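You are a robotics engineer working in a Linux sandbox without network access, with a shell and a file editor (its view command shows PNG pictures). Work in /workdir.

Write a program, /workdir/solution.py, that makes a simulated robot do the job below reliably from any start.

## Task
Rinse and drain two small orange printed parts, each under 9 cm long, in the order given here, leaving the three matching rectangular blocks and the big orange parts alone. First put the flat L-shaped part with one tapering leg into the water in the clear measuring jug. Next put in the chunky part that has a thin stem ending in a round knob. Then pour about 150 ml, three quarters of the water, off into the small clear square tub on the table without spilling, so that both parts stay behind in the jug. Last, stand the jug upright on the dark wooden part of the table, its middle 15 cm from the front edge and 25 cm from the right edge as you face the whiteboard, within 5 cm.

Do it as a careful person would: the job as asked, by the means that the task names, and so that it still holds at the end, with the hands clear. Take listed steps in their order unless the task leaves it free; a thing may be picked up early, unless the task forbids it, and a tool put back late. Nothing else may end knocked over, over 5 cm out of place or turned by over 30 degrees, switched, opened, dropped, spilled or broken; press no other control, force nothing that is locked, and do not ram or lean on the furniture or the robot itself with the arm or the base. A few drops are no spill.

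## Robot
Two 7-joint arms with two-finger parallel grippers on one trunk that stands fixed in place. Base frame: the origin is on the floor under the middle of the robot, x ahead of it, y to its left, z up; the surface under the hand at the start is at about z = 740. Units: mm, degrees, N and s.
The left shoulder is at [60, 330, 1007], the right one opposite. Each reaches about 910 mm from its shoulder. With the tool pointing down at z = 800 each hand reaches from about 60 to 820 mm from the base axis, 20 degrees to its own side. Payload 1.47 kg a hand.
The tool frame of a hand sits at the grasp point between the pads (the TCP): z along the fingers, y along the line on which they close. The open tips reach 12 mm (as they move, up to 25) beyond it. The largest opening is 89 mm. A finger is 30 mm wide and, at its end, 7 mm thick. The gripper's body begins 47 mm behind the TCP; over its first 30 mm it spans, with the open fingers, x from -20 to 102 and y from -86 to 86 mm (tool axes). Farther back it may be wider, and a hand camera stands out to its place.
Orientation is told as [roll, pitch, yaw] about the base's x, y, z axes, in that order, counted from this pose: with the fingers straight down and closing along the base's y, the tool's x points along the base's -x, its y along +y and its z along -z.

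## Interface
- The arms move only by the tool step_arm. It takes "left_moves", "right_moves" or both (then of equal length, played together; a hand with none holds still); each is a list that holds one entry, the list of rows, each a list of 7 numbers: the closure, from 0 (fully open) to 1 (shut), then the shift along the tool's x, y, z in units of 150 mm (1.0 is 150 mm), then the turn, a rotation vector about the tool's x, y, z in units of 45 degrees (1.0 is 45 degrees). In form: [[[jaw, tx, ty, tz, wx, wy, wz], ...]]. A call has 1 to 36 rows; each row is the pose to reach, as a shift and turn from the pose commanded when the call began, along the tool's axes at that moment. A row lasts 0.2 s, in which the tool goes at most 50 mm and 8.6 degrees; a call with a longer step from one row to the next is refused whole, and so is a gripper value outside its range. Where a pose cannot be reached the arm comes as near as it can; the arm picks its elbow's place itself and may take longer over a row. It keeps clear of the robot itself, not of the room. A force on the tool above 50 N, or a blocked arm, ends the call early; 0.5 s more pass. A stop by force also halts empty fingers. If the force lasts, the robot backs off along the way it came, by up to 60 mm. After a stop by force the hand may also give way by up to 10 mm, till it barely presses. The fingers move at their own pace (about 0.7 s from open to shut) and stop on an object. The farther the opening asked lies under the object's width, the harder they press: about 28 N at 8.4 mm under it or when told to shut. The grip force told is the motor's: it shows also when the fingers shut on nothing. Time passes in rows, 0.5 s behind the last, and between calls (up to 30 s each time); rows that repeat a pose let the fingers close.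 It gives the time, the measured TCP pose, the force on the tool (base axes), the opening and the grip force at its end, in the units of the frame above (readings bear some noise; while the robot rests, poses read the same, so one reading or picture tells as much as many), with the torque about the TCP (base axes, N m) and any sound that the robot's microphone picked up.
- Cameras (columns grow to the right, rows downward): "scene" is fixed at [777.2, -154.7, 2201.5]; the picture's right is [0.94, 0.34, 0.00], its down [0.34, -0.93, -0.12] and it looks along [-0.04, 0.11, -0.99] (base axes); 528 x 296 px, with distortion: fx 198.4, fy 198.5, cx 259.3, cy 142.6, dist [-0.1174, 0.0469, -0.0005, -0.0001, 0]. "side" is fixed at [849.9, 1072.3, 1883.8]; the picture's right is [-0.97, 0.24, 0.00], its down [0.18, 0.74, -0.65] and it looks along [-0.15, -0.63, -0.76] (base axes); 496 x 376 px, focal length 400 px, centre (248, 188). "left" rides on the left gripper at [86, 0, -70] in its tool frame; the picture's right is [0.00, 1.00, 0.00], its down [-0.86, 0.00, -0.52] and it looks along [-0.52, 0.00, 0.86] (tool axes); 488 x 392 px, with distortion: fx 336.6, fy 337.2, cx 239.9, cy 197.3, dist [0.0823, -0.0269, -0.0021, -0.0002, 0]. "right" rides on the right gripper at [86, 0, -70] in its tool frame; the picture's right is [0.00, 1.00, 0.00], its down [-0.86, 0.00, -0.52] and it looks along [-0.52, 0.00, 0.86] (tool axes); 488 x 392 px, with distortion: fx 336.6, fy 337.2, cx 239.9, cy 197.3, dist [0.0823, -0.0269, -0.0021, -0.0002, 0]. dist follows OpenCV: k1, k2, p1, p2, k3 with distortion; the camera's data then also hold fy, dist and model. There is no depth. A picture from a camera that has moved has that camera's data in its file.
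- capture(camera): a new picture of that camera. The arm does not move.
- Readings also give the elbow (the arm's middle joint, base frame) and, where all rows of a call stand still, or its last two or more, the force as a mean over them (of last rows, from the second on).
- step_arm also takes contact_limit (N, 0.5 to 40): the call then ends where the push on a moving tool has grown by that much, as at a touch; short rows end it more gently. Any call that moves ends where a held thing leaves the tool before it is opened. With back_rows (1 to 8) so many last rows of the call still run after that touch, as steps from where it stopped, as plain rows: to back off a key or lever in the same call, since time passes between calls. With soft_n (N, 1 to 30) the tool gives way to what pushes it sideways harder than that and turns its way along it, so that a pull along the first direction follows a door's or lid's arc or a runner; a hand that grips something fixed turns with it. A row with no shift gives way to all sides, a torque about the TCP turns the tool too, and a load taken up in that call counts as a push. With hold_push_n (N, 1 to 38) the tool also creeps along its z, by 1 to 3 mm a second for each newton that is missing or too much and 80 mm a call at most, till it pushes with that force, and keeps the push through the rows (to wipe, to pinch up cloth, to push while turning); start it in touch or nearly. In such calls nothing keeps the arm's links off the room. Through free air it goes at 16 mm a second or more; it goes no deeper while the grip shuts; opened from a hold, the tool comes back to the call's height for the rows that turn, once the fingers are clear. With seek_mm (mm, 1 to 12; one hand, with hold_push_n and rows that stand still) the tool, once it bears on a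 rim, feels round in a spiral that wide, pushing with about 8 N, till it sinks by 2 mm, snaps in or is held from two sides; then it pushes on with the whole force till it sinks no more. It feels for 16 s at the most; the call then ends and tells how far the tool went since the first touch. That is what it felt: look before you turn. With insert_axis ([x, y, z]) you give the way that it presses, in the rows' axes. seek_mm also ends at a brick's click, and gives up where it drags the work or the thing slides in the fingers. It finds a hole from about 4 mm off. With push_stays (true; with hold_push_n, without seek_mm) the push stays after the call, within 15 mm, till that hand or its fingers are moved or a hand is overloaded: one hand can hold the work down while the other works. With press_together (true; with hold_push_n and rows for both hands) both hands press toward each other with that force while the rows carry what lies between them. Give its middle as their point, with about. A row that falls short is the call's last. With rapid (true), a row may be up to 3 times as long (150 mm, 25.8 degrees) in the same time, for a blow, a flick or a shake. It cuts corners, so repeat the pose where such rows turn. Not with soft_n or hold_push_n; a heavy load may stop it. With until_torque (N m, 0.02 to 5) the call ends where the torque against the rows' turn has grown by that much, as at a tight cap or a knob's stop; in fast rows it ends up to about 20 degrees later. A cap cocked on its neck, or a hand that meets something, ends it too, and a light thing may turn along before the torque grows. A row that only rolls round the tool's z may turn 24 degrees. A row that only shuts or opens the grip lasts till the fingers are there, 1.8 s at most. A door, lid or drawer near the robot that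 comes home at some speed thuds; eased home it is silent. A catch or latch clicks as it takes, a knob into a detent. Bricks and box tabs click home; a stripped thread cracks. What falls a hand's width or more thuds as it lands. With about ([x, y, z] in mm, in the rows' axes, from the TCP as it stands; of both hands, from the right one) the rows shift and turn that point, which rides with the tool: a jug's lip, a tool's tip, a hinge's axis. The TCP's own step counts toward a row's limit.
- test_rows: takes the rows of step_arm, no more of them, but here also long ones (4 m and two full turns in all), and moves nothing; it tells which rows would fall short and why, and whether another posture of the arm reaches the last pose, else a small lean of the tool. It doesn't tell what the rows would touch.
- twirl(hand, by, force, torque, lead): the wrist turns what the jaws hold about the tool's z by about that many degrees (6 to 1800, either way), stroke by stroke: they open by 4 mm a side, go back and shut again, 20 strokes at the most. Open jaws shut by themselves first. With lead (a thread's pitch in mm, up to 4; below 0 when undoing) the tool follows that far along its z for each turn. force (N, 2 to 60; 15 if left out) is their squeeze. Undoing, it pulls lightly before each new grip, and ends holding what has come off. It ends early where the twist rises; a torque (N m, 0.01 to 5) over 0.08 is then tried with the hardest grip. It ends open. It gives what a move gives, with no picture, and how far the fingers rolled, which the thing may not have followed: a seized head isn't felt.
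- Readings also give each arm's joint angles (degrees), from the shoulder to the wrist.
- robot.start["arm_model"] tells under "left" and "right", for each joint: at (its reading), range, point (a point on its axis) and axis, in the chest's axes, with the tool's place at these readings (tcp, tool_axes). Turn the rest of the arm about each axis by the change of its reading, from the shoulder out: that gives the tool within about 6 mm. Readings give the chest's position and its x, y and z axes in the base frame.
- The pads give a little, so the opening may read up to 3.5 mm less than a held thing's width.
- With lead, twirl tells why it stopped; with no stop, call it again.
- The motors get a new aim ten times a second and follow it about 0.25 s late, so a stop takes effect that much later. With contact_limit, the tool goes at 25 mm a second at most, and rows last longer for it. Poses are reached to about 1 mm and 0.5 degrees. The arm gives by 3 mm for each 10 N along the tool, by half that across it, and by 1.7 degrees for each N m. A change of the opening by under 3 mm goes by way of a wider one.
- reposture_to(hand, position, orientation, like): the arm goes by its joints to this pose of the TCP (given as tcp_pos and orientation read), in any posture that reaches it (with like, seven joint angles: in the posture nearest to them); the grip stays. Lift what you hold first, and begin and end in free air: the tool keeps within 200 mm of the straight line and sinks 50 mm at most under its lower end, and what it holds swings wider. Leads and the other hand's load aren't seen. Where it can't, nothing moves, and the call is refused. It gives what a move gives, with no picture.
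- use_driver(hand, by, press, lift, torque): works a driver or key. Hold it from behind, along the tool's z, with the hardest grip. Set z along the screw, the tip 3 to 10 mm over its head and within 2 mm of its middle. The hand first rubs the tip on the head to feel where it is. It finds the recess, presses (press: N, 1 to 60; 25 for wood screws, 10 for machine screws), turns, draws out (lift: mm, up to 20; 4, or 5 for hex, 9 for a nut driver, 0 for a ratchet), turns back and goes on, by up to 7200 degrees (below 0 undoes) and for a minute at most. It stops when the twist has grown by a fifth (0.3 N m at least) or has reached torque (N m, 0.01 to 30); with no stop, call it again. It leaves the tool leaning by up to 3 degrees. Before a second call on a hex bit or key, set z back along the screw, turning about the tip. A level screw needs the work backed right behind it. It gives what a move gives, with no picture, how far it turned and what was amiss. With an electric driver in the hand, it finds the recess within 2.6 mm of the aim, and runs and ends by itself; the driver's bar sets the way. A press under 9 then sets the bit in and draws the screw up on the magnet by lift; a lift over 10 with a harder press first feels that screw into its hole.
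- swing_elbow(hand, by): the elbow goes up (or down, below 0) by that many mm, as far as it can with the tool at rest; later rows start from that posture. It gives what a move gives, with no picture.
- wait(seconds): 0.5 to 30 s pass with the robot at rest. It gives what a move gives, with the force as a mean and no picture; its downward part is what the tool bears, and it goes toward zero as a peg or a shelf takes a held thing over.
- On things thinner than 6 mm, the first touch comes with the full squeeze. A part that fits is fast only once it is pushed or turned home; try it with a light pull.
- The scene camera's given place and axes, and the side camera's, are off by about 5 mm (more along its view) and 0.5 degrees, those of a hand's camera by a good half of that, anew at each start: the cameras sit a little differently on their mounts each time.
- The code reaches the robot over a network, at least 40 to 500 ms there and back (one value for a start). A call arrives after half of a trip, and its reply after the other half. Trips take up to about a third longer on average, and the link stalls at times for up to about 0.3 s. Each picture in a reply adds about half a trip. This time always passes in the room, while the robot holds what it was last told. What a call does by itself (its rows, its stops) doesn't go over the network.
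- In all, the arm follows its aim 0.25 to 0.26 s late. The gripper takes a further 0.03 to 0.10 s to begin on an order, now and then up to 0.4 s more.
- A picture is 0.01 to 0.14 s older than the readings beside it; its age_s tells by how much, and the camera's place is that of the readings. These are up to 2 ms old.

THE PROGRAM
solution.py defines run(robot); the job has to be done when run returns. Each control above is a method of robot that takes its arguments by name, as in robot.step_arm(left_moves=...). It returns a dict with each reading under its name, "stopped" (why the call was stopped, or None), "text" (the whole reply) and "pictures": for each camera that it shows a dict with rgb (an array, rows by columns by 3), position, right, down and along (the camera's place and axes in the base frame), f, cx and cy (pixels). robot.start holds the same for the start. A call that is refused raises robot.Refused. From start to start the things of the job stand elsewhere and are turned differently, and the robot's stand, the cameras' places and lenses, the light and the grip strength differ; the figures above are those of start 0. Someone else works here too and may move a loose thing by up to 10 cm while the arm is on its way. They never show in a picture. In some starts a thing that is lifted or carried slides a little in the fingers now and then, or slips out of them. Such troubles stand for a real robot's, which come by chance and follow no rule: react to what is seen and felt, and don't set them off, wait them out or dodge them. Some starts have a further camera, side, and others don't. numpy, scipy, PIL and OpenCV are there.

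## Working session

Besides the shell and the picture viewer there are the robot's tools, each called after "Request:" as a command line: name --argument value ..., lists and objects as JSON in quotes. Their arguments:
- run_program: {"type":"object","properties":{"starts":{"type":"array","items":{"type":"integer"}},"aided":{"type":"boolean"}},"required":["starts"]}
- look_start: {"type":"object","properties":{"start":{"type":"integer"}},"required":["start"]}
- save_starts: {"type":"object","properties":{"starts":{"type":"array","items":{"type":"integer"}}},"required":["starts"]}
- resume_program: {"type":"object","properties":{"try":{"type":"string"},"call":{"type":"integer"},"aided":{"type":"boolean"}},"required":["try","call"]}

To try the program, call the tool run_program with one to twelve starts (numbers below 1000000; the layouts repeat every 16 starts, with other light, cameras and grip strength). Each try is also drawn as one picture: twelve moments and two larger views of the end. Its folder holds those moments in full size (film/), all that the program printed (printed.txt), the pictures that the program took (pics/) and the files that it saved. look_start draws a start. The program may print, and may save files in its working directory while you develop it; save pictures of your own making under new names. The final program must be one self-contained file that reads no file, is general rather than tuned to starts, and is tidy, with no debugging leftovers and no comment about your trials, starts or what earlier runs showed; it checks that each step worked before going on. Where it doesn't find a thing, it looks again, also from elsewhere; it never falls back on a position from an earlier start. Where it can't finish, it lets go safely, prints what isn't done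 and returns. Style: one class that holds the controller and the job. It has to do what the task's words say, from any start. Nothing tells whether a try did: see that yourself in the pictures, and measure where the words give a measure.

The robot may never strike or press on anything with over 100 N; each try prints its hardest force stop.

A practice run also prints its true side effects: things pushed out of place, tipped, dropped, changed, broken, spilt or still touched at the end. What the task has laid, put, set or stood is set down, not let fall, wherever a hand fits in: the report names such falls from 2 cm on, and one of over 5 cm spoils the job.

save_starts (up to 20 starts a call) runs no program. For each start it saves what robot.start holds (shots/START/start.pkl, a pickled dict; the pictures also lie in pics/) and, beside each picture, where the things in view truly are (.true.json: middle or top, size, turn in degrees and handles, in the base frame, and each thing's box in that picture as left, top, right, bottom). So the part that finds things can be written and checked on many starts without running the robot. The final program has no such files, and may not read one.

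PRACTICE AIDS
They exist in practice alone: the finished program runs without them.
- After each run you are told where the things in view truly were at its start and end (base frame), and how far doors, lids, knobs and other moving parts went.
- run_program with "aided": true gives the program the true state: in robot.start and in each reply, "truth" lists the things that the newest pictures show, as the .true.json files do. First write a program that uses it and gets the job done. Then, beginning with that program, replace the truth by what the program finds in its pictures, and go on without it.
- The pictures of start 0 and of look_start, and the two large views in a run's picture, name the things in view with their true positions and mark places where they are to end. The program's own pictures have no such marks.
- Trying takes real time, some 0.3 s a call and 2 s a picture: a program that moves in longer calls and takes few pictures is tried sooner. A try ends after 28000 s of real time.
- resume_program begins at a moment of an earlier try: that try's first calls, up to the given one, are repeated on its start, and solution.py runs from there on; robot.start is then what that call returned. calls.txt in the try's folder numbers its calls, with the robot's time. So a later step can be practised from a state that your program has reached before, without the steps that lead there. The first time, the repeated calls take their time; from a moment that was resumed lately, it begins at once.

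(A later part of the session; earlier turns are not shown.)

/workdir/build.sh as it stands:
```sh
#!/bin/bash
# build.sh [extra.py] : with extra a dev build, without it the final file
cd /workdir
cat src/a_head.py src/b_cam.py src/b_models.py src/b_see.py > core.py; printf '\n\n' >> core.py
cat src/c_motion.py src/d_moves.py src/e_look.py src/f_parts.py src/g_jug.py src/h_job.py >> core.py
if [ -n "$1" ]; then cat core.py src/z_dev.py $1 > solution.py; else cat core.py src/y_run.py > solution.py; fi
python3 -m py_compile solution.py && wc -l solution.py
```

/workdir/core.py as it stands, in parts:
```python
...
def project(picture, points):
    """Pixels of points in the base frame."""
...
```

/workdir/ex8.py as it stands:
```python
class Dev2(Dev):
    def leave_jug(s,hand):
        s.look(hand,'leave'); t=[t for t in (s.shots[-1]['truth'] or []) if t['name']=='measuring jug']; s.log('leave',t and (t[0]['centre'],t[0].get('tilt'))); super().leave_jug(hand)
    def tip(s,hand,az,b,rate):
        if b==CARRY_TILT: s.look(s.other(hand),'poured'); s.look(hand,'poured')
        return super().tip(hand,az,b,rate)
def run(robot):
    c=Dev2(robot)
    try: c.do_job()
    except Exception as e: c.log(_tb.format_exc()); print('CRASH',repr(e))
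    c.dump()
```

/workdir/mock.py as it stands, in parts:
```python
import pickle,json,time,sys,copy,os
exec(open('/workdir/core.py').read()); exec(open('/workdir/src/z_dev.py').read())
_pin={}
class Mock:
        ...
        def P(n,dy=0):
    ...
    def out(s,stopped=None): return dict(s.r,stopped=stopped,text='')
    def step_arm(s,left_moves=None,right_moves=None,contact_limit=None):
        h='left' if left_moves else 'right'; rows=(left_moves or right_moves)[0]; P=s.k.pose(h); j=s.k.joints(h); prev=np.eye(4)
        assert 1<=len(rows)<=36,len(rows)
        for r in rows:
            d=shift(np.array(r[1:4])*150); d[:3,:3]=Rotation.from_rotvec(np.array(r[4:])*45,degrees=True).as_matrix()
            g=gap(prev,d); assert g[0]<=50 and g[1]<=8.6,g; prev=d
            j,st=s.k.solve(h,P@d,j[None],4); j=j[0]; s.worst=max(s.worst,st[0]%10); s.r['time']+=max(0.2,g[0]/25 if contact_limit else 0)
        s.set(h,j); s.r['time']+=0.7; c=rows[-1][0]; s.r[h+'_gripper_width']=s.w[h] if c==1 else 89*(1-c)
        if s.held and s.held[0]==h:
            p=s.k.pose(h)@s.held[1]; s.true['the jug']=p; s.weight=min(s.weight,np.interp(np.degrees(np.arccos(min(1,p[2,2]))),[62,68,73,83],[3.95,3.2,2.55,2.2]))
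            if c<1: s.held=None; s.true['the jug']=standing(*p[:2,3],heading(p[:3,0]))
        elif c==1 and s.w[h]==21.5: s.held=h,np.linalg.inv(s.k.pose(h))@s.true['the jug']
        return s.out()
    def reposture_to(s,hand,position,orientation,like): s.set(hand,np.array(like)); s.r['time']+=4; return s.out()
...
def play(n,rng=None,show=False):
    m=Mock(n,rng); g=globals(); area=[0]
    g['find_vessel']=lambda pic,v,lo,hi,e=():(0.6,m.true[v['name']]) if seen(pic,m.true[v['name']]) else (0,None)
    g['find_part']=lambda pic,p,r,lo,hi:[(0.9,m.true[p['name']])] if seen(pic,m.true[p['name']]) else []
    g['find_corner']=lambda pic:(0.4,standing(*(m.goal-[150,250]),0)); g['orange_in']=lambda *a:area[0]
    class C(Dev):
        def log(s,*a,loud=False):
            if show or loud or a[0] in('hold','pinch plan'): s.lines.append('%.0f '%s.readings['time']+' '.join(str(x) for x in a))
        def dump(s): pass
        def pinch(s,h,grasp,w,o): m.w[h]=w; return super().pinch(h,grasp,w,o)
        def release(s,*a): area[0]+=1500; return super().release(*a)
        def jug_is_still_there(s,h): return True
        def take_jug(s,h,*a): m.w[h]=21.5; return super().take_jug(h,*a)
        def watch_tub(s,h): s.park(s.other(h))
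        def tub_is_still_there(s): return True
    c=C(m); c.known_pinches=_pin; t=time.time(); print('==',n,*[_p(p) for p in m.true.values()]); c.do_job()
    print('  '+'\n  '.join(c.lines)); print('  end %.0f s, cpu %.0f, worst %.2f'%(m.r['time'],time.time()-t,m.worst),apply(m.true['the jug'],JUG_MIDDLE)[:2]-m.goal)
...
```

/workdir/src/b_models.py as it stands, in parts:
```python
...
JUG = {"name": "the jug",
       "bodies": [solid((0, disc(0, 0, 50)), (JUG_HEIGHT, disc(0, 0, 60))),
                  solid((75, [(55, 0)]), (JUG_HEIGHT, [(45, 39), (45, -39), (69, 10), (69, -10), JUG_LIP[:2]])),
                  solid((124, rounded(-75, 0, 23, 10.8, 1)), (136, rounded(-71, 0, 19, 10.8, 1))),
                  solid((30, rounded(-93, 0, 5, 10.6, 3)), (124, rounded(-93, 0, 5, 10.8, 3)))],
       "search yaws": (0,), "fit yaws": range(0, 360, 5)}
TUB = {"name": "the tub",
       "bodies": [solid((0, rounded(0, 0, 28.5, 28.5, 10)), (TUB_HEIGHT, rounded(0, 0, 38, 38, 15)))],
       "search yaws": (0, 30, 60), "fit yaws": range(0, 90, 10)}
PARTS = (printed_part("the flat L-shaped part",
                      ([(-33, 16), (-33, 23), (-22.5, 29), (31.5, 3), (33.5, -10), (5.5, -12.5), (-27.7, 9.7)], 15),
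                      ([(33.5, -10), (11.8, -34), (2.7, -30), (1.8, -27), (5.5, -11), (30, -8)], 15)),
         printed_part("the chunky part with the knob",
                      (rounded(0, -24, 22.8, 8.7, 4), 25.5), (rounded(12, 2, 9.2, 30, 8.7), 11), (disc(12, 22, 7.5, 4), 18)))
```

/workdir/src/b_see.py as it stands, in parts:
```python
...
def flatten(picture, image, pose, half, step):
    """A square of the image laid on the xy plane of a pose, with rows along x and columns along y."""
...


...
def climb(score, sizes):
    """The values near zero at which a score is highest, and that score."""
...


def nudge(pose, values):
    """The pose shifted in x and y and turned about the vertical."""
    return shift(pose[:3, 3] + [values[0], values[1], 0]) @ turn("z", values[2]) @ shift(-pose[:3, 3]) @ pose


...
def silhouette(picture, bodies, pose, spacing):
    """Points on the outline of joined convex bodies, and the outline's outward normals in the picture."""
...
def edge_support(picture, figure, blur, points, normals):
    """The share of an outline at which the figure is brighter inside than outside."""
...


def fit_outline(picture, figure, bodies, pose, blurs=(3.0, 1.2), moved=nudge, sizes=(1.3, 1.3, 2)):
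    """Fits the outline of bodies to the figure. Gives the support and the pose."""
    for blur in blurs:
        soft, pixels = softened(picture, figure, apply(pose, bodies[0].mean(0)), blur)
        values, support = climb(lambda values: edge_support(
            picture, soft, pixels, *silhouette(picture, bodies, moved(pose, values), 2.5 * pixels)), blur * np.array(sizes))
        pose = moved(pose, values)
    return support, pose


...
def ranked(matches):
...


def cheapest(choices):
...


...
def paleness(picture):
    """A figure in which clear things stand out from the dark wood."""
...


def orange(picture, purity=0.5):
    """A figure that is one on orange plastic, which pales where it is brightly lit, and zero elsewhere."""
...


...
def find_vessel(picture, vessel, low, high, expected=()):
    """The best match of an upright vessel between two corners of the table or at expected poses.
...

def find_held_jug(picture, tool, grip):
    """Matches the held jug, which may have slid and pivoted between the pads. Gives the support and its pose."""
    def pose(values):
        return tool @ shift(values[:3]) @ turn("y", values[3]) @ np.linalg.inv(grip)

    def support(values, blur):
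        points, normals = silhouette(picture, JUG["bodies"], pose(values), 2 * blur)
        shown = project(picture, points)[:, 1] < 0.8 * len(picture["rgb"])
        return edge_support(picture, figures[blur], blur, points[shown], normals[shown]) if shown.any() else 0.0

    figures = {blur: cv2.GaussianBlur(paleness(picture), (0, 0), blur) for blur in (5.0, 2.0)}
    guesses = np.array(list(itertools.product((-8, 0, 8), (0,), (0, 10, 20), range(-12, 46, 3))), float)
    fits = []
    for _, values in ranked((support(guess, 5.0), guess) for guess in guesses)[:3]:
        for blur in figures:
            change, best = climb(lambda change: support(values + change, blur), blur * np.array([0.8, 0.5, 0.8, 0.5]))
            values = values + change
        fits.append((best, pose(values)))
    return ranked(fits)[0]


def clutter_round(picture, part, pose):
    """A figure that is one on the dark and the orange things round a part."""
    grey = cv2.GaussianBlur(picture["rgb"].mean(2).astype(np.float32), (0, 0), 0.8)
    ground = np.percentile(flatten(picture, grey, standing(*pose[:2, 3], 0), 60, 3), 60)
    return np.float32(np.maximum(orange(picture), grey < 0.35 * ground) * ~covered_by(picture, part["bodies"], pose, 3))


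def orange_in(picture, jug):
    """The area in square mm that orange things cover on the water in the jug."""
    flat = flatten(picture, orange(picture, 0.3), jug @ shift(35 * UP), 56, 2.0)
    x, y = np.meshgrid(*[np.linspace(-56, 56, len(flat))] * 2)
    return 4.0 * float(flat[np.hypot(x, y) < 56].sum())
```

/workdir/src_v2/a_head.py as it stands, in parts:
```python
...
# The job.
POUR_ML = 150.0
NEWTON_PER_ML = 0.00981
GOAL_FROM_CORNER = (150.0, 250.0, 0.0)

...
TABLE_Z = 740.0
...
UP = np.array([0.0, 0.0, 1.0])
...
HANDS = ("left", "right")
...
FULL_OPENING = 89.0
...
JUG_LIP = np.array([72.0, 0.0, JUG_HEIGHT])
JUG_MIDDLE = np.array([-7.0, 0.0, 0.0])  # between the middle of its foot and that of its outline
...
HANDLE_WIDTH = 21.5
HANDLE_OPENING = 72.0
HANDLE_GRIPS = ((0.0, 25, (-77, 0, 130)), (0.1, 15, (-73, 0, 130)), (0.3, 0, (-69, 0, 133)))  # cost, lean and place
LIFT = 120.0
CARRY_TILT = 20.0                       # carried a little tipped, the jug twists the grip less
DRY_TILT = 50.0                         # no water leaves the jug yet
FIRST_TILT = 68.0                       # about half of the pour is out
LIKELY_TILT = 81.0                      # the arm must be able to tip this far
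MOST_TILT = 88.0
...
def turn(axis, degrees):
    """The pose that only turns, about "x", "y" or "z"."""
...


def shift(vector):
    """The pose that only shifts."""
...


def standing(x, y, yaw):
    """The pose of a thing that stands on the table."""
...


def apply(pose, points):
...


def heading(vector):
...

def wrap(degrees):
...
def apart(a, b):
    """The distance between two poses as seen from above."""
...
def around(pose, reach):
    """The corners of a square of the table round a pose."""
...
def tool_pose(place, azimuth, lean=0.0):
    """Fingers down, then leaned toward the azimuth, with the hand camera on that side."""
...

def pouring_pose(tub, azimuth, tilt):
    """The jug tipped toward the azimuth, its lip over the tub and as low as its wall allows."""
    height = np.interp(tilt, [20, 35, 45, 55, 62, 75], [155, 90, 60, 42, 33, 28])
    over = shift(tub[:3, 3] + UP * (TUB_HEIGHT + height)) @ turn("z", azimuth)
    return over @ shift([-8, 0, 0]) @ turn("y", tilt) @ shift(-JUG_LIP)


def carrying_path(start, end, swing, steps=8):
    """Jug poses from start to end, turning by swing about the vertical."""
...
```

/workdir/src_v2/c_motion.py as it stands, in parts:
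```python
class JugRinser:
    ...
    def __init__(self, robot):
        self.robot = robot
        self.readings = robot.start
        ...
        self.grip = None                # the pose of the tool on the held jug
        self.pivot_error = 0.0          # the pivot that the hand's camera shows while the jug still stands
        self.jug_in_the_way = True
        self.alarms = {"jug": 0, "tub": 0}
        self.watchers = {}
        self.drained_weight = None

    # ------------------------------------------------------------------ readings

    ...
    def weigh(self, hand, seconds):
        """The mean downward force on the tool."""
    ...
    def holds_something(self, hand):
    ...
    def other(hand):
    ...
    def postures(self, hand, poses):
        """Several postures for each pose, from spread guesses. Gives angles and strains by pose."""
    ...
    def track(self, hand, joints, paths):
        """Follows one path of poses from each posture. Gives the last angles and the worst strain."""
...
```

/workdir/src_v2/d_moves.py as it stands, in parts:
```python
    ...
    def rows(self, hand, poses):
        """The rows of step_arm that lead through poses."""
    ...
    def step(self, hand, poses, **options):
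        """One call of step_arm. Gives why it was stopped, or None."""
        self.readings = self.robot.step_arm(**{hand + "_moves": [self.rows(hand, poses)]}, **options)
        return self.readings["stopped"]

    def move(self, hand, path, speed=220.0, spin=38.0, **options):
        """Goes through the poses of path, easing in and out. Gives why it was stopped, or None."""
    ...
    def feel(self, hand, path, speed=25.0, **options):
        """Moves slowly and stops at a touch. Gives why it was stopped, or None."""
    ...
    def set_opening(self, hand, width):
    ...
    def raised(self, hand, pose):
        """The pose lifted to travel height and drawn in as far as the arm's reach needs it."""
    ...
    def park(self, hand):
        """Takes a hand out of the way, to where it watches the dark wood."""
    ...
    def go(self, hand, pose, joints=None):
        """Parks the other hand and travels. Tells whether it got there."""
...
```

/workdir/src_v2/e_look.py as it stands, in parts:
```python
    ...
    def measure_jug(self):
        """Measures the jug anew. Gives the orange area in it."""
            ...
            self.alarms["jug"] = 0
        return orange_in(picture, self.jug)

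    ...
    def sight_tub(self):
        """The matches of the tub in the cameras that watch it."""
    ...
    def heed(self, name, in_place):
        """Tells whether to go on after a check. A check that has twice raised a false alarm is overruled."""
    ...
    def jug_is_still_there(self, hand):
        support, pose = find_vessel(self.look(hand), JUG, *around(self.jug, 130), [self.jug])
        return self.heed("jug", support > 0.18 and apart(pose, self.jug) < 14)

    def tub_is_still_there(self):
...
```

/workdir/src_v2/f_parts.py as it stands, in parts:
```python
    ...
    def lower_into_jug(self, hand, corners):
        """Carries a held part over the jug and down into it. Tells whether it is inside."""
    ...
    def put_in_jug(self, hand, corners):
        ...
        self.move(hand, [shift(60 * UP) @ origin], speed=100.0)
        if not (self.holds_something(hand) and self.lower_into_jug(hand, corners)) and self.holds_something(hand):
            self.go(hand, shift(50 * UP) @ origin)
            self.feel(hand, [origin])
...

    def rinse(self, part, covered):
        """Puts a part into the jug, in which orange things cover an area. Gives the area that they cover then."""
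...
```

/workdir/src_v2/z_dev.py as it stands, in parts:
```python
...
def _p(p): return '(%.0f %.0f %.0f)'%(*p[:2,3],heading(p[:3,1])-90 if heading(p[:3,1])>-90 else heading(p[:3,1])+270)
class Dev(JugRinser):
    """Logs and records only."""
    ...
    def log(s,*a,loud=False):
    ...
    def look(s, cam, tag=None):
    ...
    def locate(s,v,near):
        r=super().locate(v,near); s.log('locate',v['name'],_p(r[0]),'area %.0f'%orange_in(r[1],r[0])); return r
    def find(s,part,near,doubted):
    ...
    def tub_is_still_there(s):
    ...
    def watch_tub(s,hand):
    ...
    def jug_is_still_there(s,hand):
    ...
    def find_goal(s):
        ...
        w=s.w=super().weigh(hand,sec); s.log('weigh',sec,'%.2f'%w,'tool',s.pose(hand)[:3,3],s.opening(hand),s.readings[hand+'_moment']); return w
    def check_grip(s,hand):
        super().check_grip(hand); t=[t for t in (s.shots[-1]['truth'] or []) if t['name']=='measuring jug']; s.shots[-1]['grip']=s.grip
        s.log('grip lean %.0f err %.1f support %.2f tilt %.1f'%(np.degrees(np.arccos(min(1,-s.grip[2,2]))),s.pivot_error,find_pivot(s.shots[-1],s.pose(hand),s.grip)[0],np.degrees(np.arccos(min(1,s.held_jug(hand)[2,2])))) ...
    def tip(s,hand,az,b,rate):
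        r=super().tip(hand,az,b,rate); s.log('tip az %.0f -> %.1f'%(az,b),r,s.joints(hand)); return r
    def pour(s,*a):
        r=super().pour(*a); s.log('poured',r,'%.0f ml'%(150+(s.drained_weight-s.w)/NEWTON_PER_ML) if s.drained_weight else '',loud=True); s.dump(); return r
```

```bash
cd /workdir && python3 - <<'E'
def sub(f,a,b,n=1):
    s=open('src/'+f).read(); assert s.count(a)>=1,(f,a); open('src/'+f,'w').write(s.replace(a,b) if n==0 else s.replace(a,b,n))
sub('a_head.py','''HANDLE_GRIPS = ((0.0, 25, (-77, 0, 130)), (0.1, 15, (-73, 0, 130)), (0.3, 0, (-69, 0, 133)))  # cost, lean and place
LIFT = 120.0
CARRY_TILT = 20.0                       # carried a little tipped, the jug twists the grip less
''','''# Grips on the handle that brace the fingers' edges against the wall, as cost, lean and place.
HANDLE_GRIPS = ((0.0, 8, (-69, 0, 124)), (0.1, 15, (-72, 0, 125)), (0.1, 3, (-67, 0, 124)), (0.3, 25, (-76, 0, 126)))
MOST_SLIDE = 25.0                       # the jug is gripped anew once its lip has moved this far in the hand
LIFT = 140.0
CARRY_TILT = 35.0                       # carried tipped, the jug hangs under the hand and hardly twists the grip
''')
sub('a_head.py','[20, 35, 45, 55, 62, 75], [155, 90, 60, 42, 33, 28]','[35, 45, 55, 62, 75], [128, 62, 42, 33, 28]')
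sub('a_head.py','def pouring_pose(','''def lifted(jug):
    """The pose in which the jug is carried, over one in which it stands."""
    return shift(LIFT * UP) @ jug @ turn("y", CARRY_TILT)


def slide(a, b):
    """How far the jug's lip moves in the hand between two grips."""
    return float(np.linalg.norm(apply(np.linalg.inv(a), JUG_LIP) - apply(np.linalg.inv(b), JUG_LIP)))


def pouring_pose(''')
s=open('src/b_see.py').read()
a=s.index('def find_held_jug'); b=s.index('def clutter_round')
s=s[:a]+'''def find_grip(picture, tool, grip):
    """Matches the held jug, which may have slid and pivoted from a grip. Gives the support and the present grip."""
    def changed(values):
        return grip @ turn("y", -values[3]) @ shift(-values[:3])

    def support(values, blur):
        points, normals = silhouette(picture, JUG["bodies"], tool @ np.linalg.inv(changed(values)), 2 * blur)
        shown = project(picture, points)[:, 1] < 0.8 * len(picture["rgb"])
        return edge_support(picture, figures[blur], blur, points[shown], normals[shown]) if shown.any() else 0.0

    figures = {blur: cv2.GaussianBlur(paleness(picture), (0, 0), blur) for blur in (5.0, 2.0)}
    guesses = np.array(list(itertools.product((-8, 0, 8), (0,), (0, 10, 20), range(-12, 46, 3))), float)
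    fits = []
    for _, values in ranked((support(guess, 5.0), guess) for guess in guesses)[:3]:
        for blur in figures:
            change, best = climb(lambda change: support(values + change, blur), blur * np.array([0.8, 0.5, 0.8, 0.5]))
            values = values + change
        fits.append((best, changed(values)))
    return ranked(fits)[0]


'''+s[b:]
s=s[:s.index('def orange_in')]+'''def orange_in(picture, vessel, radius):
    """The area in square mm that orange things cover on the water in a vessel."""
    flat = flatten(picture, orange(picture, 0.3), vessel @ shift(35 * UP), radius, 2.0)
    x, y = np.meshgrid(*[np.linspace(-radius, radius, len(flat))] * 2)
    return 4.0 * float(flat[np.hypot(x, y) < radius].sum())
'''
s=s.replace('''def fit_outline(picture, figure, bodies, pose, blurs=(3.0, 1.2), moved=nudge, sizes=(1.3, 1.3, 2)):''','''def fit_outline(picture, figure, bodies, pose, blurs=(3.0, 1.2), sizes=(1.3, 1.3, 2)):''').replace('moved(pose, values)','nudge(pose, values)')
open('src/b_see.py','w').write(s)
sub('c_motion.py','''        self.pivot_error = 0.0          # the pivot that the hand's camera shows while the jug still stands
''','''        self.first_grip = None          # that pose as it was taken, and as the hand's camera showed it then
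        self.jug_has_fallen = False
''')
sub('c_motion.py','{"jug": 0, "tub": 0}','{"jug": 0, "tub": 0, "grip": 0}')
sub('d_moves.py','''        """One call of step_arm. Gives why it was stopped, or None."""
        self.readings = self.robot.step_arm(**{hand + "_moves": [self.rows(hand, poses)]}, **options)
''','''        """One call of step_arm. Gives why it was stopped or refused, or None."""
        try:
            self.readings = self.robot.step_arm(**{hand + "_moves": [self.rows(hand, poses)]}, **options)
        except self.robot.Refused as refusal:
            return f"refused: {refusal}"
''')
sub('e_look.py','return orange_in(picture, self.jug)','return orange_in(picture, self.jug, 56)')
sub('e_look.py','''        support, pose = find_vessel(self.look(hand), JUG, *around(self.jug, 130), [self.jug])
        return self.heed("jug", support > 0.18 and apart(pose, self.jug) < 14)
''','''        sightings = (find_vessel(self.look(camera), JUG, *around(self.jug, 130), [self.jug])
                     for camera in (hand, self.other(hand)))
        return self.heed("jug", any(support > 0.18 and apart(pose, self.jug) < 14 for support, pose in sightings))
''')
sub('f_parts.py','''        if not (self.holds_something(hand) and self.lower_into_jug(hand, corners)) and self.holds_something(hand):
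''','''        inside = self.holds_something(hand) and self.lower_into_jug(hand, corners)
        if self.holds_something(hand) and not inside:
''')
E
cat > src/g_jug.py <<'E'

    # ------------------------------------------------------------------ planning the jug's ways

    def plan_carry(self, hand, grip, joints, start, ending):
        """Ways to carry the jug from start, with each turn about the vertical, the easiest first.

        ending gives a cost and the last poses for the spout's azimuth.
        A way is its cost, its path and the last posture.
        """
        swings, costs, paths = np.arange(-260, 261, 20), [], []
        for swing in swings:
            cost, last = ending(heading(start[:3, 1]) - 90 + swing)
            costs.append(cost + abs(swing) / 900)
            paths.append(carrying_path(start, last[0], swing) + last[1:])
        ends, strain = self.track(hand, np.tile(joints, (len(swings), 1)), np.array(paths) @ grip)
        return sorted(zip(costs + strain + 2 * (strain > 1), paths, ends), key=lambda way: way[0])

    def plan_standing(self, hand, grip, joints, start, place, handle_near=False):
        """The cost and the path of the easiest way to stand the jug at a place, its handle off the tub."""
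        def ending(azimuth):
            end = standing(*place, azimuth) @ shift(-JUG_MIDDLE)
            crowded = apart(end @ shift([-85, 0, 0]), self.tub) < 85 or apart(end, self.tub) < 115
            return 10 * crowded + handle_near * abs(wrap(azimuth)) / 90, [lifted(end), end]

        return self.plan_carry(hand, grip, joints, start, ending)[0][:2]

    def plan_pour(self, hand, grip, joints, start, goal):
        """The cost and the path of the easiest way to the tub that allows pouring and going on to the goal.

        It is better if the jug stays over the dark wood, where it shows well.
        """
        def ending(azimuth):
            poses = [pouring_pose(self.tub, azimuth, tilt) for tilt in (*tilts, *tilts[-2::-1])]
            return max(0, abs(wrap(azimuth)) - 110) / 250, poses

        tilts = np.linspace(CARRY_TILT, LIKELY_TILT, 5)
        ways = self.plan_carry(hand, grip, joints, start, ending)[:3]
        return cheapest((cost if cost > 2 else max(cost, self.plan_standing(hand, grip, end, path[-1], goal)[0]),
                         path[:2 - 2 * len(tilts)]) for cost, path, end in ways)

    def plan_hold(self, plan_on):
        """The easiest way to take the jug from which plan_on leads on. Gives the hand, grip and posture, or None."""
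        holds, start = [], lifted(self.jug)
        for hand, (cost, lean, place) in itertools.product(HANDS, HANDLE_GRIPS):
            grip = tool_pose(place, 180, -lean)
            before = self.jug @ grip @ shift([0, 0, -70])
            path = np.array([[self.raised(hand, before), before, self.jug @ grip, start @ grip]])
            joints, strains = (a[0] for a in self.postures(hand, [before]))
            joints = joints[np.argsort(strains)][:np.sum(strains < 1)]
            for n, posture in enumerate(joints):
                if all(np.abs(posture - earlier).max() > 25 for earlier in joints[:n]):
                    end, strain = self.track(hand, posture[None], path)
                    worst = max(strain[0], plan_on(hand, grip, end[0], start)[0]) if strain[0] < 1 else 10
                    if worst < 2:
                        holds.append((cost + worst, hand, grip, posture))
        return cheapest(holds)[1:] if holds else None

    # ------------------------------------------------------------------ holding the jug

    def take_jug(self, hand, grip, joints):
        """Grips the jug's handle and lifts it. Tells whether the hand bears it."""
        grasp, self.grip = self.jug @ grip, grip
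        if not (self.go(hand, grasp @ shift([0, 0, -70]), joints) and self.jug_is_still_there(hand)):
            return False
        self.set_opening(hand, HANDLE_OPENING)
        if self.feel(hand, [grasp]) is None and abs(self.set_opening(hand, 0) - HANDLE_WIDTH) < 3.5:
            seen = find_grip(self.look(hand), self.pose(hand), grip)[1]
            self.first_grip = grip, (seen if slide(grip, seen) < MOST_SLIDE else grip)
            self.move(hand, [shift(15 * UP) @ grasp], speed=20.0)
            if self.weigh(hand, 1.5) > 1.2 and self.carry(hand, [lifted(self.jug)], speed=80.0):
                return True
            self.lower_jug(hand, self.jug)
        self.leave_jug(hand)
        return False

    def held_jug(self, hand):
        return self.pose(hand) @ np.linalg.inv(self.grip)

    def grip_is_firm(self, hand):
        """Looks how the jug hangs in the hand and notes it. Tells whether it still sits about as it was taken."""
        if not self.holds_something(hand):
            return False
        taken, seen_then = self.first_grip
        support, seen = find_grip(self.look(hand), self.pose(hand), taken)
        firm = slide(seen_then, seen) < MOST_SLIDE
        if support < 0.3:
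            return self.heed("grip", firm)
        self.grip = taken @ np.linalg.inv(seen_then) @ seen
        return firm

    def carry(self, hand, path, speed=120.0):
        """Takes the held jug through poses. Tells whether it got there."""
        if not self.holds_something(hand) or self.move(hand, np.array(path) @ self.grip, speed, spin=28.0):
            return False
        return self.holds_something(hand)

    def lower_jug(self, hand, pose):
        """Lowers the held jug to a standing pose until it touches. Tells whether it has come down on the table."""
        self.grip_is_firm(hand)
        if self.holds_something(hand) and self.held_jug(hand)[2, 3] > TABLE_Z + 45:
            if self.feel(hand, [shift(25 * UP) @ pose @ self.grip]) is None:
                self.grip_is_firm(hand)
        if not self.holds_something(hand):
            self.jug_has_fallen = True
            return False
        self.feel(hand, [shift(15 * UP) @ pose @ self.grip, shift(-30 * UP) @ pose @ self.grip], speed=12.0)
        return self.held_jug(hand)[2, 3] < TABLE_Z + 20

    def leave_jug(self, hand):
        self.set_opening(hand, HANDLE_OPENING)
        self.move(hand, [self.pose(hand) @ shift([0, 0, -60])], speed=60.0)
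        self.set_opening(hand, FULL_OPENING)

    def stand_jug(self, hand, places, handle_near=False):
        """Sets the held jug down at the first of the places where that works, or else where it is, and lets go."""
        for place in places:
            cost, path = self.plan_standing(hand, self.grip, self.joints(hand), self.held_jug(hand), place, handle_near)
            if cost < 10 and self.carry(hand, path[1:-1]):
                if self.lower_jug(hand, path[-1]):
                    break
                self.carry(hand, [path[-2]])
        else:
            self.lower_jug(hand, beneath(self.held_jug(hand)))
        self.jug = beneath(self.held_jug(hand))
        self.leave_jug(hand)

    def move_jug(self, place, handle_near=False):
        """Takes the jug from where it was measured to a place."""
        hold = self.plan_hold(lambda *held: self.plan_standing(*held, place, handle_near))
        if hold is None:
            raise RuntimeError("no hand can take the jug by its handle")
        if self.take_jug(*hold):
            self.stand_jug(hold[0], [place, apply(self.jug, JUG_MIDDLE)[:2]], handle_near)

    # ------------------------------------------------------------------ pouring

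    def tip(self, hand, azimuth, tilt, rate):
        """Tips the jug about its lip. Tells whether it got to that tilt."""
        now = np.degrees(np.arccos(min(1.0, self.held_jug(hand)[2, 2])))
        tilts = np.linspace(now, tilt, int(abs(tilt - now) / 3) + 2)
        path = [pouring_pose(self.tub, azimuth, at) @ self.grip for at in tilts]
        return self.holds_something(hand) and self.feel(hand, path, spin=rate) is None

    def bring_to_tub(self, hand, goal):
        """Carries the held jug to the tub, tips it short of pouring and weighs it. Gives the spout's azimuth or None."""
        for _ in range(4):
            if not self.grip_is_firm(hand):
                return None
            cost, path = self.plan_pour(hand, self.grip, self.joints(hand), self.held_jug(hand), goal)
            if cost > 10 or not self.carry(hand, path[1:]) or not self.grip_is_firm(hand):
                return None
            azimuth = heading(path[-1][:3, 0])
            if self.tub_is_still_there():
                if self.tip(hand, azimuth, DRY_TILT, 10.0):
                    self.drained_weight = self.drained_weight or self.weigh(hand, 20.0) - POUR_ML * NEWTON_PER_ML
                    if self.tub_is_still_there():
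                        return azimuth
                self.tip(hand, azimuth, CARRY_TILT, 12.0)
            self.carry(hand, path[-2::-1])
            sightings = ranked(self.sight_tub())
            if not sightings:
                return None
            if apart(sightings[0][1], self.tub) > 10:
                self.tub, self.alarms["tub"] = sightings[0][1], 0
        return None

    def pour(self, hand, goal):
        """Pours into the tub in steps, weighing the jug after each. Tells whether no more is to be poured."""
        azimuth = self.bring_to_tub(hand, goal)
        if azimuth is None:
            return False
        tilt = FIRST_TILT
        while self.to_pour > 7 and tilt <= MOST_TILT and self.grip_is_firm(hand) and self.tip(hand, azimuth, tilt, 2.5):
            self.weigh(hand, 2.0)
            weight = self.weigh(hand, 12.0)
            if self.holds_something(hand):
                self.to_pour = (weight - self.drained_weight) / NEWTON_PER_ML
            tilt += np.clip(self.to_pour / 9, 1, 4)
        self.tip(hand, azimuth, CARRY_TILT, 12.0)
        return self.to_pour < POUR_TOLERANCE or tilt > MOST_TILT

    def drain(self, goal):
        """Pours the water off into the tub and sets the jug down at the goal."""
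        self.jug_in_the_way = False
        for _ in range(6):
            self.tub = self.locate(TUB, self.tub)[0]
            self.measure_jug()
            hold = self.plan_hold(lambda *held: self.plan_pour(*held, goal))
            if hold is None:
                side = 1 if self.jug[1, 3] > self.tub[1, 3] else -1
                self.move_jug((goal[0] + 10, self.tub[1, 3] + 190 * side), handle_near=True)
                continue
            hand = hold[0]
            self.watch_tub(hand)
            if self.take_jug(*hold):
                origin = apply(self.jug, JUG_MIDDLE)[:2]
                poured = self.pour(hand, goal)
                self.stand_jug(hand, [goal, origin] if poured else [origin, goal])
                if poured:
                    return
        raise RuntimeError("the water could not be poured off")
E
cat > src/h_job.py <<'E'

    # ------------------------------------------------------------------ the job

    def settle_jug(self, goal):
        """Sees that the jug stands at the goal, and takes it there if not. Gives the orange area in it."""
        for _ in range(4):
            area = self.measure_jug()
            if np.linalg.norm(apply(self.jug, JUG_MIDDLE)[:2] - goal) < 18:
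                return area
            self.move_jug(goal)
        raise RuntimeError("the jug does not stand at its place")

    def faults(self, covered):
        """What is amiss at the end, when orange things cover an area in the jug."""
        self.tub, picture = self.locate(TUB, self.tub)
        checks = ((abs(self.to_pour) > POUR_TOLERANCE, f"about {POUR_ML - self.to_pour:.0f} ml were poured off"),
                  (covered < 900 or orange_in(picture, self.tub, 28) > 400, "the parts have not both stayed in the jug"),
                  (self.jug_has_fallen, "the jug slipped out of the hand and may have splashed"))
        return [fault for amiss, fault in checks if amiss]

    def do_job(self):
        steps = [f"put {part['name']} into the jug" for part in PARTS]
        steps += ["pour the water off", "stand the jug at its place", "check the result"]
        try:
            covered = self.measure_jug()
            self.tub = self.locate(TUB, None)[0]
            for part in PARTS:
                covered = self.rinse(part, covered)
                steps.pop(0)
            goal = self.find_goal()
            self.drain(goal)
            steps.pop(0)
            covered = self.settle_jug(goal)
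            steps.pop(0)
            faults = self.faults(covered)
            print(f"Not done as asked: {'; '.join(faults)}." if faults else "The job is done.")
        except RuntimeError as trouble:
            print(f"Stopped: {trouble}. Not done: {'; '.join(steps)}.")
        self.park(self.working)
E
python3 - <<'E'
def sub(f,a,b,n=1):
    s=open('/workdir/src/'+f).read(); assert s.count(a)>=1,(f,a); open('/workdir/src/'+f,'w').write(s.replace(a,b,n))
sub('a_head.py','POUR_ML = 150.0\n','POUR_ML = 150.0\nPOUR_TOLERANCE = 20.0\n')
sub('a_head.py','def lifted(jug):','''def beneath(jug):
    """The pose in which the jug would stand under one in which it is carried."""
    return standing(*jug[:2, 3], heading(jug[:3, 1]) - 90)


def lifted(jug):''')
sub('c_motion.py','        self.drained_weight = None\n','        self.drained_weight = None\n        self.to_pour = POUR_ML\n')
s=open('/workdir/src/z_dev.py').read()
a=s.index('    def check_grip'); b=s.index('    def tip(')
s=s[:a]+'''    def grip_is_firm(s,hand):
        n=len(s.shots); r=super().grip_is_firm(hand)
        if len(s.shots)==n: s.log('grip: nothing held',loud=True); return r
        t=[t for t in (s.shots[-1]['truth'] or []) if t['name']=='measuring jug']; s.shots[-1]['grip']=s.grip; s.shots[-1]['tag']='check_grip'
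        s.log('grip',r,'(%.0f %.0f %.0f) slide %.0f support %.2f tilt %.1f'%(s.grip[0,3],s.grip[2,3],np.degrees(np.arctan2(s.grip[0,2],-s.grip[2,2])),slide(s.grip,s.first_grip[0]),_last[0],np.degrees(np.arccos(min(1,s.held_jug(hand)[2,2])))),'true',t and t[0].get('tilt'),loud=not r); return r
    def lower_jug(s,hand,pose):
        r=super().lower_jug(hand,pose); s.log('lowered',r,s.held_jug(hand)[:3,3],loud=not r); return r
'''+s[b:]
s=s.replace("'area %.0f'%orange_in(r[1],r[0])","'area %.0f'%orange_in(r[1],r[0],56 if v is JUG else 28)")
s=s.replace("class Dev(JugRinser):","_find_grip=find_grip; _last=[0]\ndef find_grip(*a):\n    r=_find_grip(*a); _last[0]=r[0]; return r\nclass Dev(JugRinser):")
s=s.replace("'%.0f ml'%(150+(s.drained_weight-s.w)/NEWTON_PER_ML) if s.drained_weight else ''","'%.0f ml'%(150-s.to_pour)")
open('/workdir/src/z_dev.py','w').write(s)
m=open('/workdir/mock.py').read()
m=m.replace("g['orange_in']=lambda *a:area[0]","g['orange_in']=lambda *a:area[0] if a[2]>40 else 0; g['_find_grip']=lambda pic,tool,grip:(0.8,grip)")
m=m.replace("a[0] in('hold','pinch plan')","a[0] in('hold',) or str(a[0]).startswith('tip') and '-> 50' in a[0]")
m=m.replace("s.r['time']+=max(0.2,g[0]/25 if contact_limit else 0)","s.r['time']+=max(0.2,g[0]/25 if contact_limit else 0)\n            if s.held and contact_limit and (P@d@s.held[1])[2,3]<739: break")
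open('/workdir/mock.py','w').write(m)
E
./build.sh ex8.py && (python3 -c "
import sys; sys.argv=['m','x']; exec(open('mock.py').read().split('if __name__')[0])
for n in range(0,8): play(n)" > m_a.txt 2>&1 &  python3 -c "
import sys; sys.argv=['m','x']; exec(open('mock.py').read().split('if __name__')[0])
for n in range(8,16): play(n)" > m_b.txt 2>&1; wait); cat m_a.txt m_b.txt | grep -v "poured True\|find the\|is done" | sed 's/array//g; s/  */ /g' | cut -c1-130
```

```text
1287 solution.py
== 0 (482 -10 90) (457 135 -2) (684 448 -92) (679 2 -21)
 130 hold ('left', ([-69., 0., 124.]), ([ 43., 31., 6., 79., -9., 76., -40.])) 11s
 161 tip az 90 -> 50.0 True [ 22. -3. 4. 129. 55. 48. -100.]
 258 SHORT left [ 399. -228. 834.] [ 399. -228. 862.] [ 57. 48. 6. 63. -11. 74. -45.]
 end 273 s, cpu 41, worst 0.35 [ 0. -0.]
== 1 (432 -10 90) (383 285 -147) (669 512 -177) (762 -38 78)
 130 hold ('left', ([-69., 0., 124.]), ([ 46., 24., 6., 90., -8., 73., -36.])) 8s
 163 tip az 70 -> 50.0 True [ 26. -24. -23. 145. 33. 72. -118.]
 261 SHORT left [ 349. -228. 834.] [ 349. -228. 862.] [ 62. 42. 4. 74. -9. 70. -42.]
 end 277 s, cpu 33, worst 0.34 [ 0. -0.]
== 2 (482 -110 90) (423 162 -146) (672 304 -131) (770 -200 -118)
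 133 hold ('right', ([-69., 0., 124.]), ([ 19., -4., -4., 128., 9., 54., 100.])) 7s
 169 tip az -30 -> 50.0 True [ 50. 32. -0. 80. 42. 81. -112.]
 270 SHORT right [ 420. -208. 834.] [ 420. -208. 862.] [ 30. -6. -8. 142. -11. 48. -60.]
 end 288 s, cpu 31, worst 0.32 [-0. -0.]
== 3 (532 -110 90) (487 163 -13) (761 242 118) (745 -25 -159)
 146 hold ('right', ([-67., 0., 124.]), ([ 27., 6., -11., 116., 5., 58., 104.])) 6s
 182 tip az -50 -> 50.0 True [ 32. 40. 19. 73. 38. 67. -98.]
 282 SHORT right [ 449. -214. 834.] [ 449. -214. 862.] [ 13. -3. 5. 139. -4. 44. -89.]
 end 299 s, cpu 36, worst 0.51 [ 0. -0.]
== 4 (473 -132 -45) (415 41 -6) (666 213 -8) (694 -127 -103)
 127 hold ('right', ([-69., 0., 124.]), ([ 34., -4., 5., 128., -9., 56., -91.])) 6s
 157 tip az -65 -> 50.0 True [ 39. 10. 6. 114. 51. 53. -101.]
 257 SHORT right [ 436. -210. 834.] [ 436. -210. 862.] [ 19. -2. 1. 137. -8. 50. -49.]
 end 272 s, cpu 30, worst 0.36 [-0. -0.]
== 5 (482 -110 90) (467 218 82) (699 187 -64) (762 -188 162)
 130 hold ('right', ([-67., 0., 124.]), ([ 23., -3., -5., 126., 3., 56., 107.])) 5s
 165 tip az -70 -> 50.0 True [ 20. 53. 53. 73. 1. 41. -62.]
 266 SHORT right [ 399. -214. 834.] [ 399. -214. 862.] [ -44. -26. 65. 147. 28. 48. -111.]
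 end 284 s, cpu 29, worst 0.84 [-0. -0.]
== 6 (432 -210 90) (393 84 -141) (674 323 -8) (832 -274 11)
 134 hold ('right', ([-69., 0., 124.]), ([-19., -17., 20., 140., 16., 58., 81.])) 6s
 165 tip az 110 -> 50.0 True [ 17. 28. 49. 94. -48. 103. 143.]
 264 SHORT right [ 390. -428. 834.] [ 390. -428. 862.] [-10. -11. -10. 147. 6. 49. 47.]
 end 280 s, cpu 29, worst 0.50 [-0. 0.]
== 7 (483 -10 90) (453 117 -75) (744 389 132) (695 46 -23)
 133 hold ('left', ([-69., 0., 124.]), ([ 42., 31., 6., 79., -9., 76., -40.])) 10s
 166 tip az 50 -> 50.0 True [ 2. 1. 22. 121. 41. 76. -123.]
 263 SHORT left [ 379. -217. 834.] [ 379. -217. 862.] [ 49. 42. 19. 76. -21. 69. -57.]
 end 279 s, cpu 31, worst 0.33 [0. 0.]
== 8 (429 -131 -52) (396 66 -51) (608 322 4) (849 -128 -90)
 135 hold ('right', ([-76., 0., 126.]), ([ 48., -3., 6., 128., -26., 65., -60.])) 5s
 164 tip az -72 -> 50.0 True [ 37. 13. 17. 106. 22. 49. -67.]
 266 SHORT right [ 372. -201. 836.] [ 372. -201. 864.] [ 22. -5. 13. 141. -22. 61. -41.]
 end 282 s, cpu 37, worst 0.40 [-0. -0.]
== 9 (482 -60 90) (448 229 -80) (715 346 -152) (690 -33 -141)
 132 hold ('left', ([-67., 0., 124.]), ([ 44., 35., 6., 74., -6., 74., -39.])) 7s
 164 tip az 90 -> 50.0 True [ 14. -10. -4. 137. 56. 59. -113.]
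 262 SHORT left [ 381. -266. 834.] [ 381. -266. 862.] [ 60. 50. 5. 60. -7. 71. -65.]
 end 278 s, cpu 30, worst 0.38 [ 0. -0.]
== 10 (482 -110 90) (421 183 -121) (754 336 -80) (786 -158 -105)
 128 hold ('right', ([-69., 0., 124.]), ([ 19., -4., -4., 128., 9., 54., 100.])) 7s
 165 tip az -30 -> 50.0 True [ 47. 35. 6. 75. 39. 80. -108.]
 266 SHORT right [ 420. -208. 834.] [ 420. -208. 862.] [ 25. -6. -3. 142. -10. 48. -60.]
 end 282 s, cpu 30, worst 0.33 [-0. -0.]
== 11 (483 -10 90) (444 191 -16) (626 292 179) (813 -64 -29)
 133 hold ('left', ([-69., 0., 124.]), ([ 42., 31., 6., 79., -9., 76., -40.])) 12s
 165 tip az 70 -> 50.0 True [ 5. -8. 11. 131. 47. 69. -118.]
 262 SHORT left [ 398. -228. 834.] [ 398. -228. 862.] [ 52. 49. 16. 64. -19. 75. -41.]
 end 280 s, cpu 38, worst 0.34 [ 0. -0.]
== 12 (432 -60 90) (404 84 169) (647 353 132) (789 -96 154)
 135 hold ('left', ([-67., 0., 124.]), ([ 47., 27., 7., 86., -5., 70., -36.])) 11s
 166 tip az 70 -> 50.0 True [ 30. -6. 1. 133. 57. 59. -113.]
 263 SHORT left [ 331. -266. 834.] [ 331. -266. 862.] [ 65. 44. 3. 71. -5. 67. -61.]
 end 279 s, cpu 34, worst 0.36 [ 0. -0.]
== 13 (412 -11 -113) (370 160 179) (629 372 6) (658 18 23)
 133 hold ('left', ([-69., 0., 124.]), ([ 37., 1., -5., 122., 10., 56., 93.])) 14s
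 167 tip az -113 -> 50.0 True [ 40. -17. -5. 140. -45. 74. 122.]
 266 SHORT left [ 422. -204. 834.] [ 422. -204. 862.] [55. 48. -1. 62. 4. 77. 21.]
 end 283 s, cpu 36, worst 0.48 [ 0. -0.]
== 14 (418 -133 -118) (398 228 -49) (663 214 150) (632 -116 12)
 131 hold ('right', ([-69., 0., 124.]), ([ 33., 9., 3., 111., -4., 68., -24.])) 14s
 160 tip az -58 -> 50.0 True [ 50. 36. 11. 77. 39. 54. -85.]
 261 SHORT right [ 379. -209. 834.] [ 379. -209. 862.] [ 25. -12. -1. 148. -9. 49. -51.]
 end 277 s, cpu 35, worst 0.45 [-0. -0.]
== 15 (533 -60 90) (464 86 137) (747 271 29) (826 -111 98)
 136 hold ('right', ([-72., 0., 125.]), ([ 24., 6., -9., 117., 19., 54., 94.])) 7s
 165 tip az 130 -> 50.0 True [ 43. 23. 6. 90. -38. 76. 111.]
 262 SHORT right [ 511. -270. 835.] [ 511. -270. 863.] [ 18. 12. -16. 120. 17. 59. 41.]
 end 281 s, cpu 26, worst 0.37 [ 0. -0.]
```

```bash
cd /workdir && python3 - <<'E'
m=open('mock.py').read()
m=m.replace("<739: break","<739: why='touch'; break").replace("j=s.k.joints(h); prev=np.eye(4)","j=s.k.joints(h); prev=np.eye(4); why=None")
m=m.replace("s.held=h,np.linalg.inv(s.k.pose(h))@s.true['the jug']\n        return s.out()","s.held=h,np.linalg.inv(s.k.pose(h))@s.true['the jug']\n        return s.out(why)")
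open('mock.py','w').write(m)
E
./build.sh ex8.py
```

```text
1287 solution.py
```

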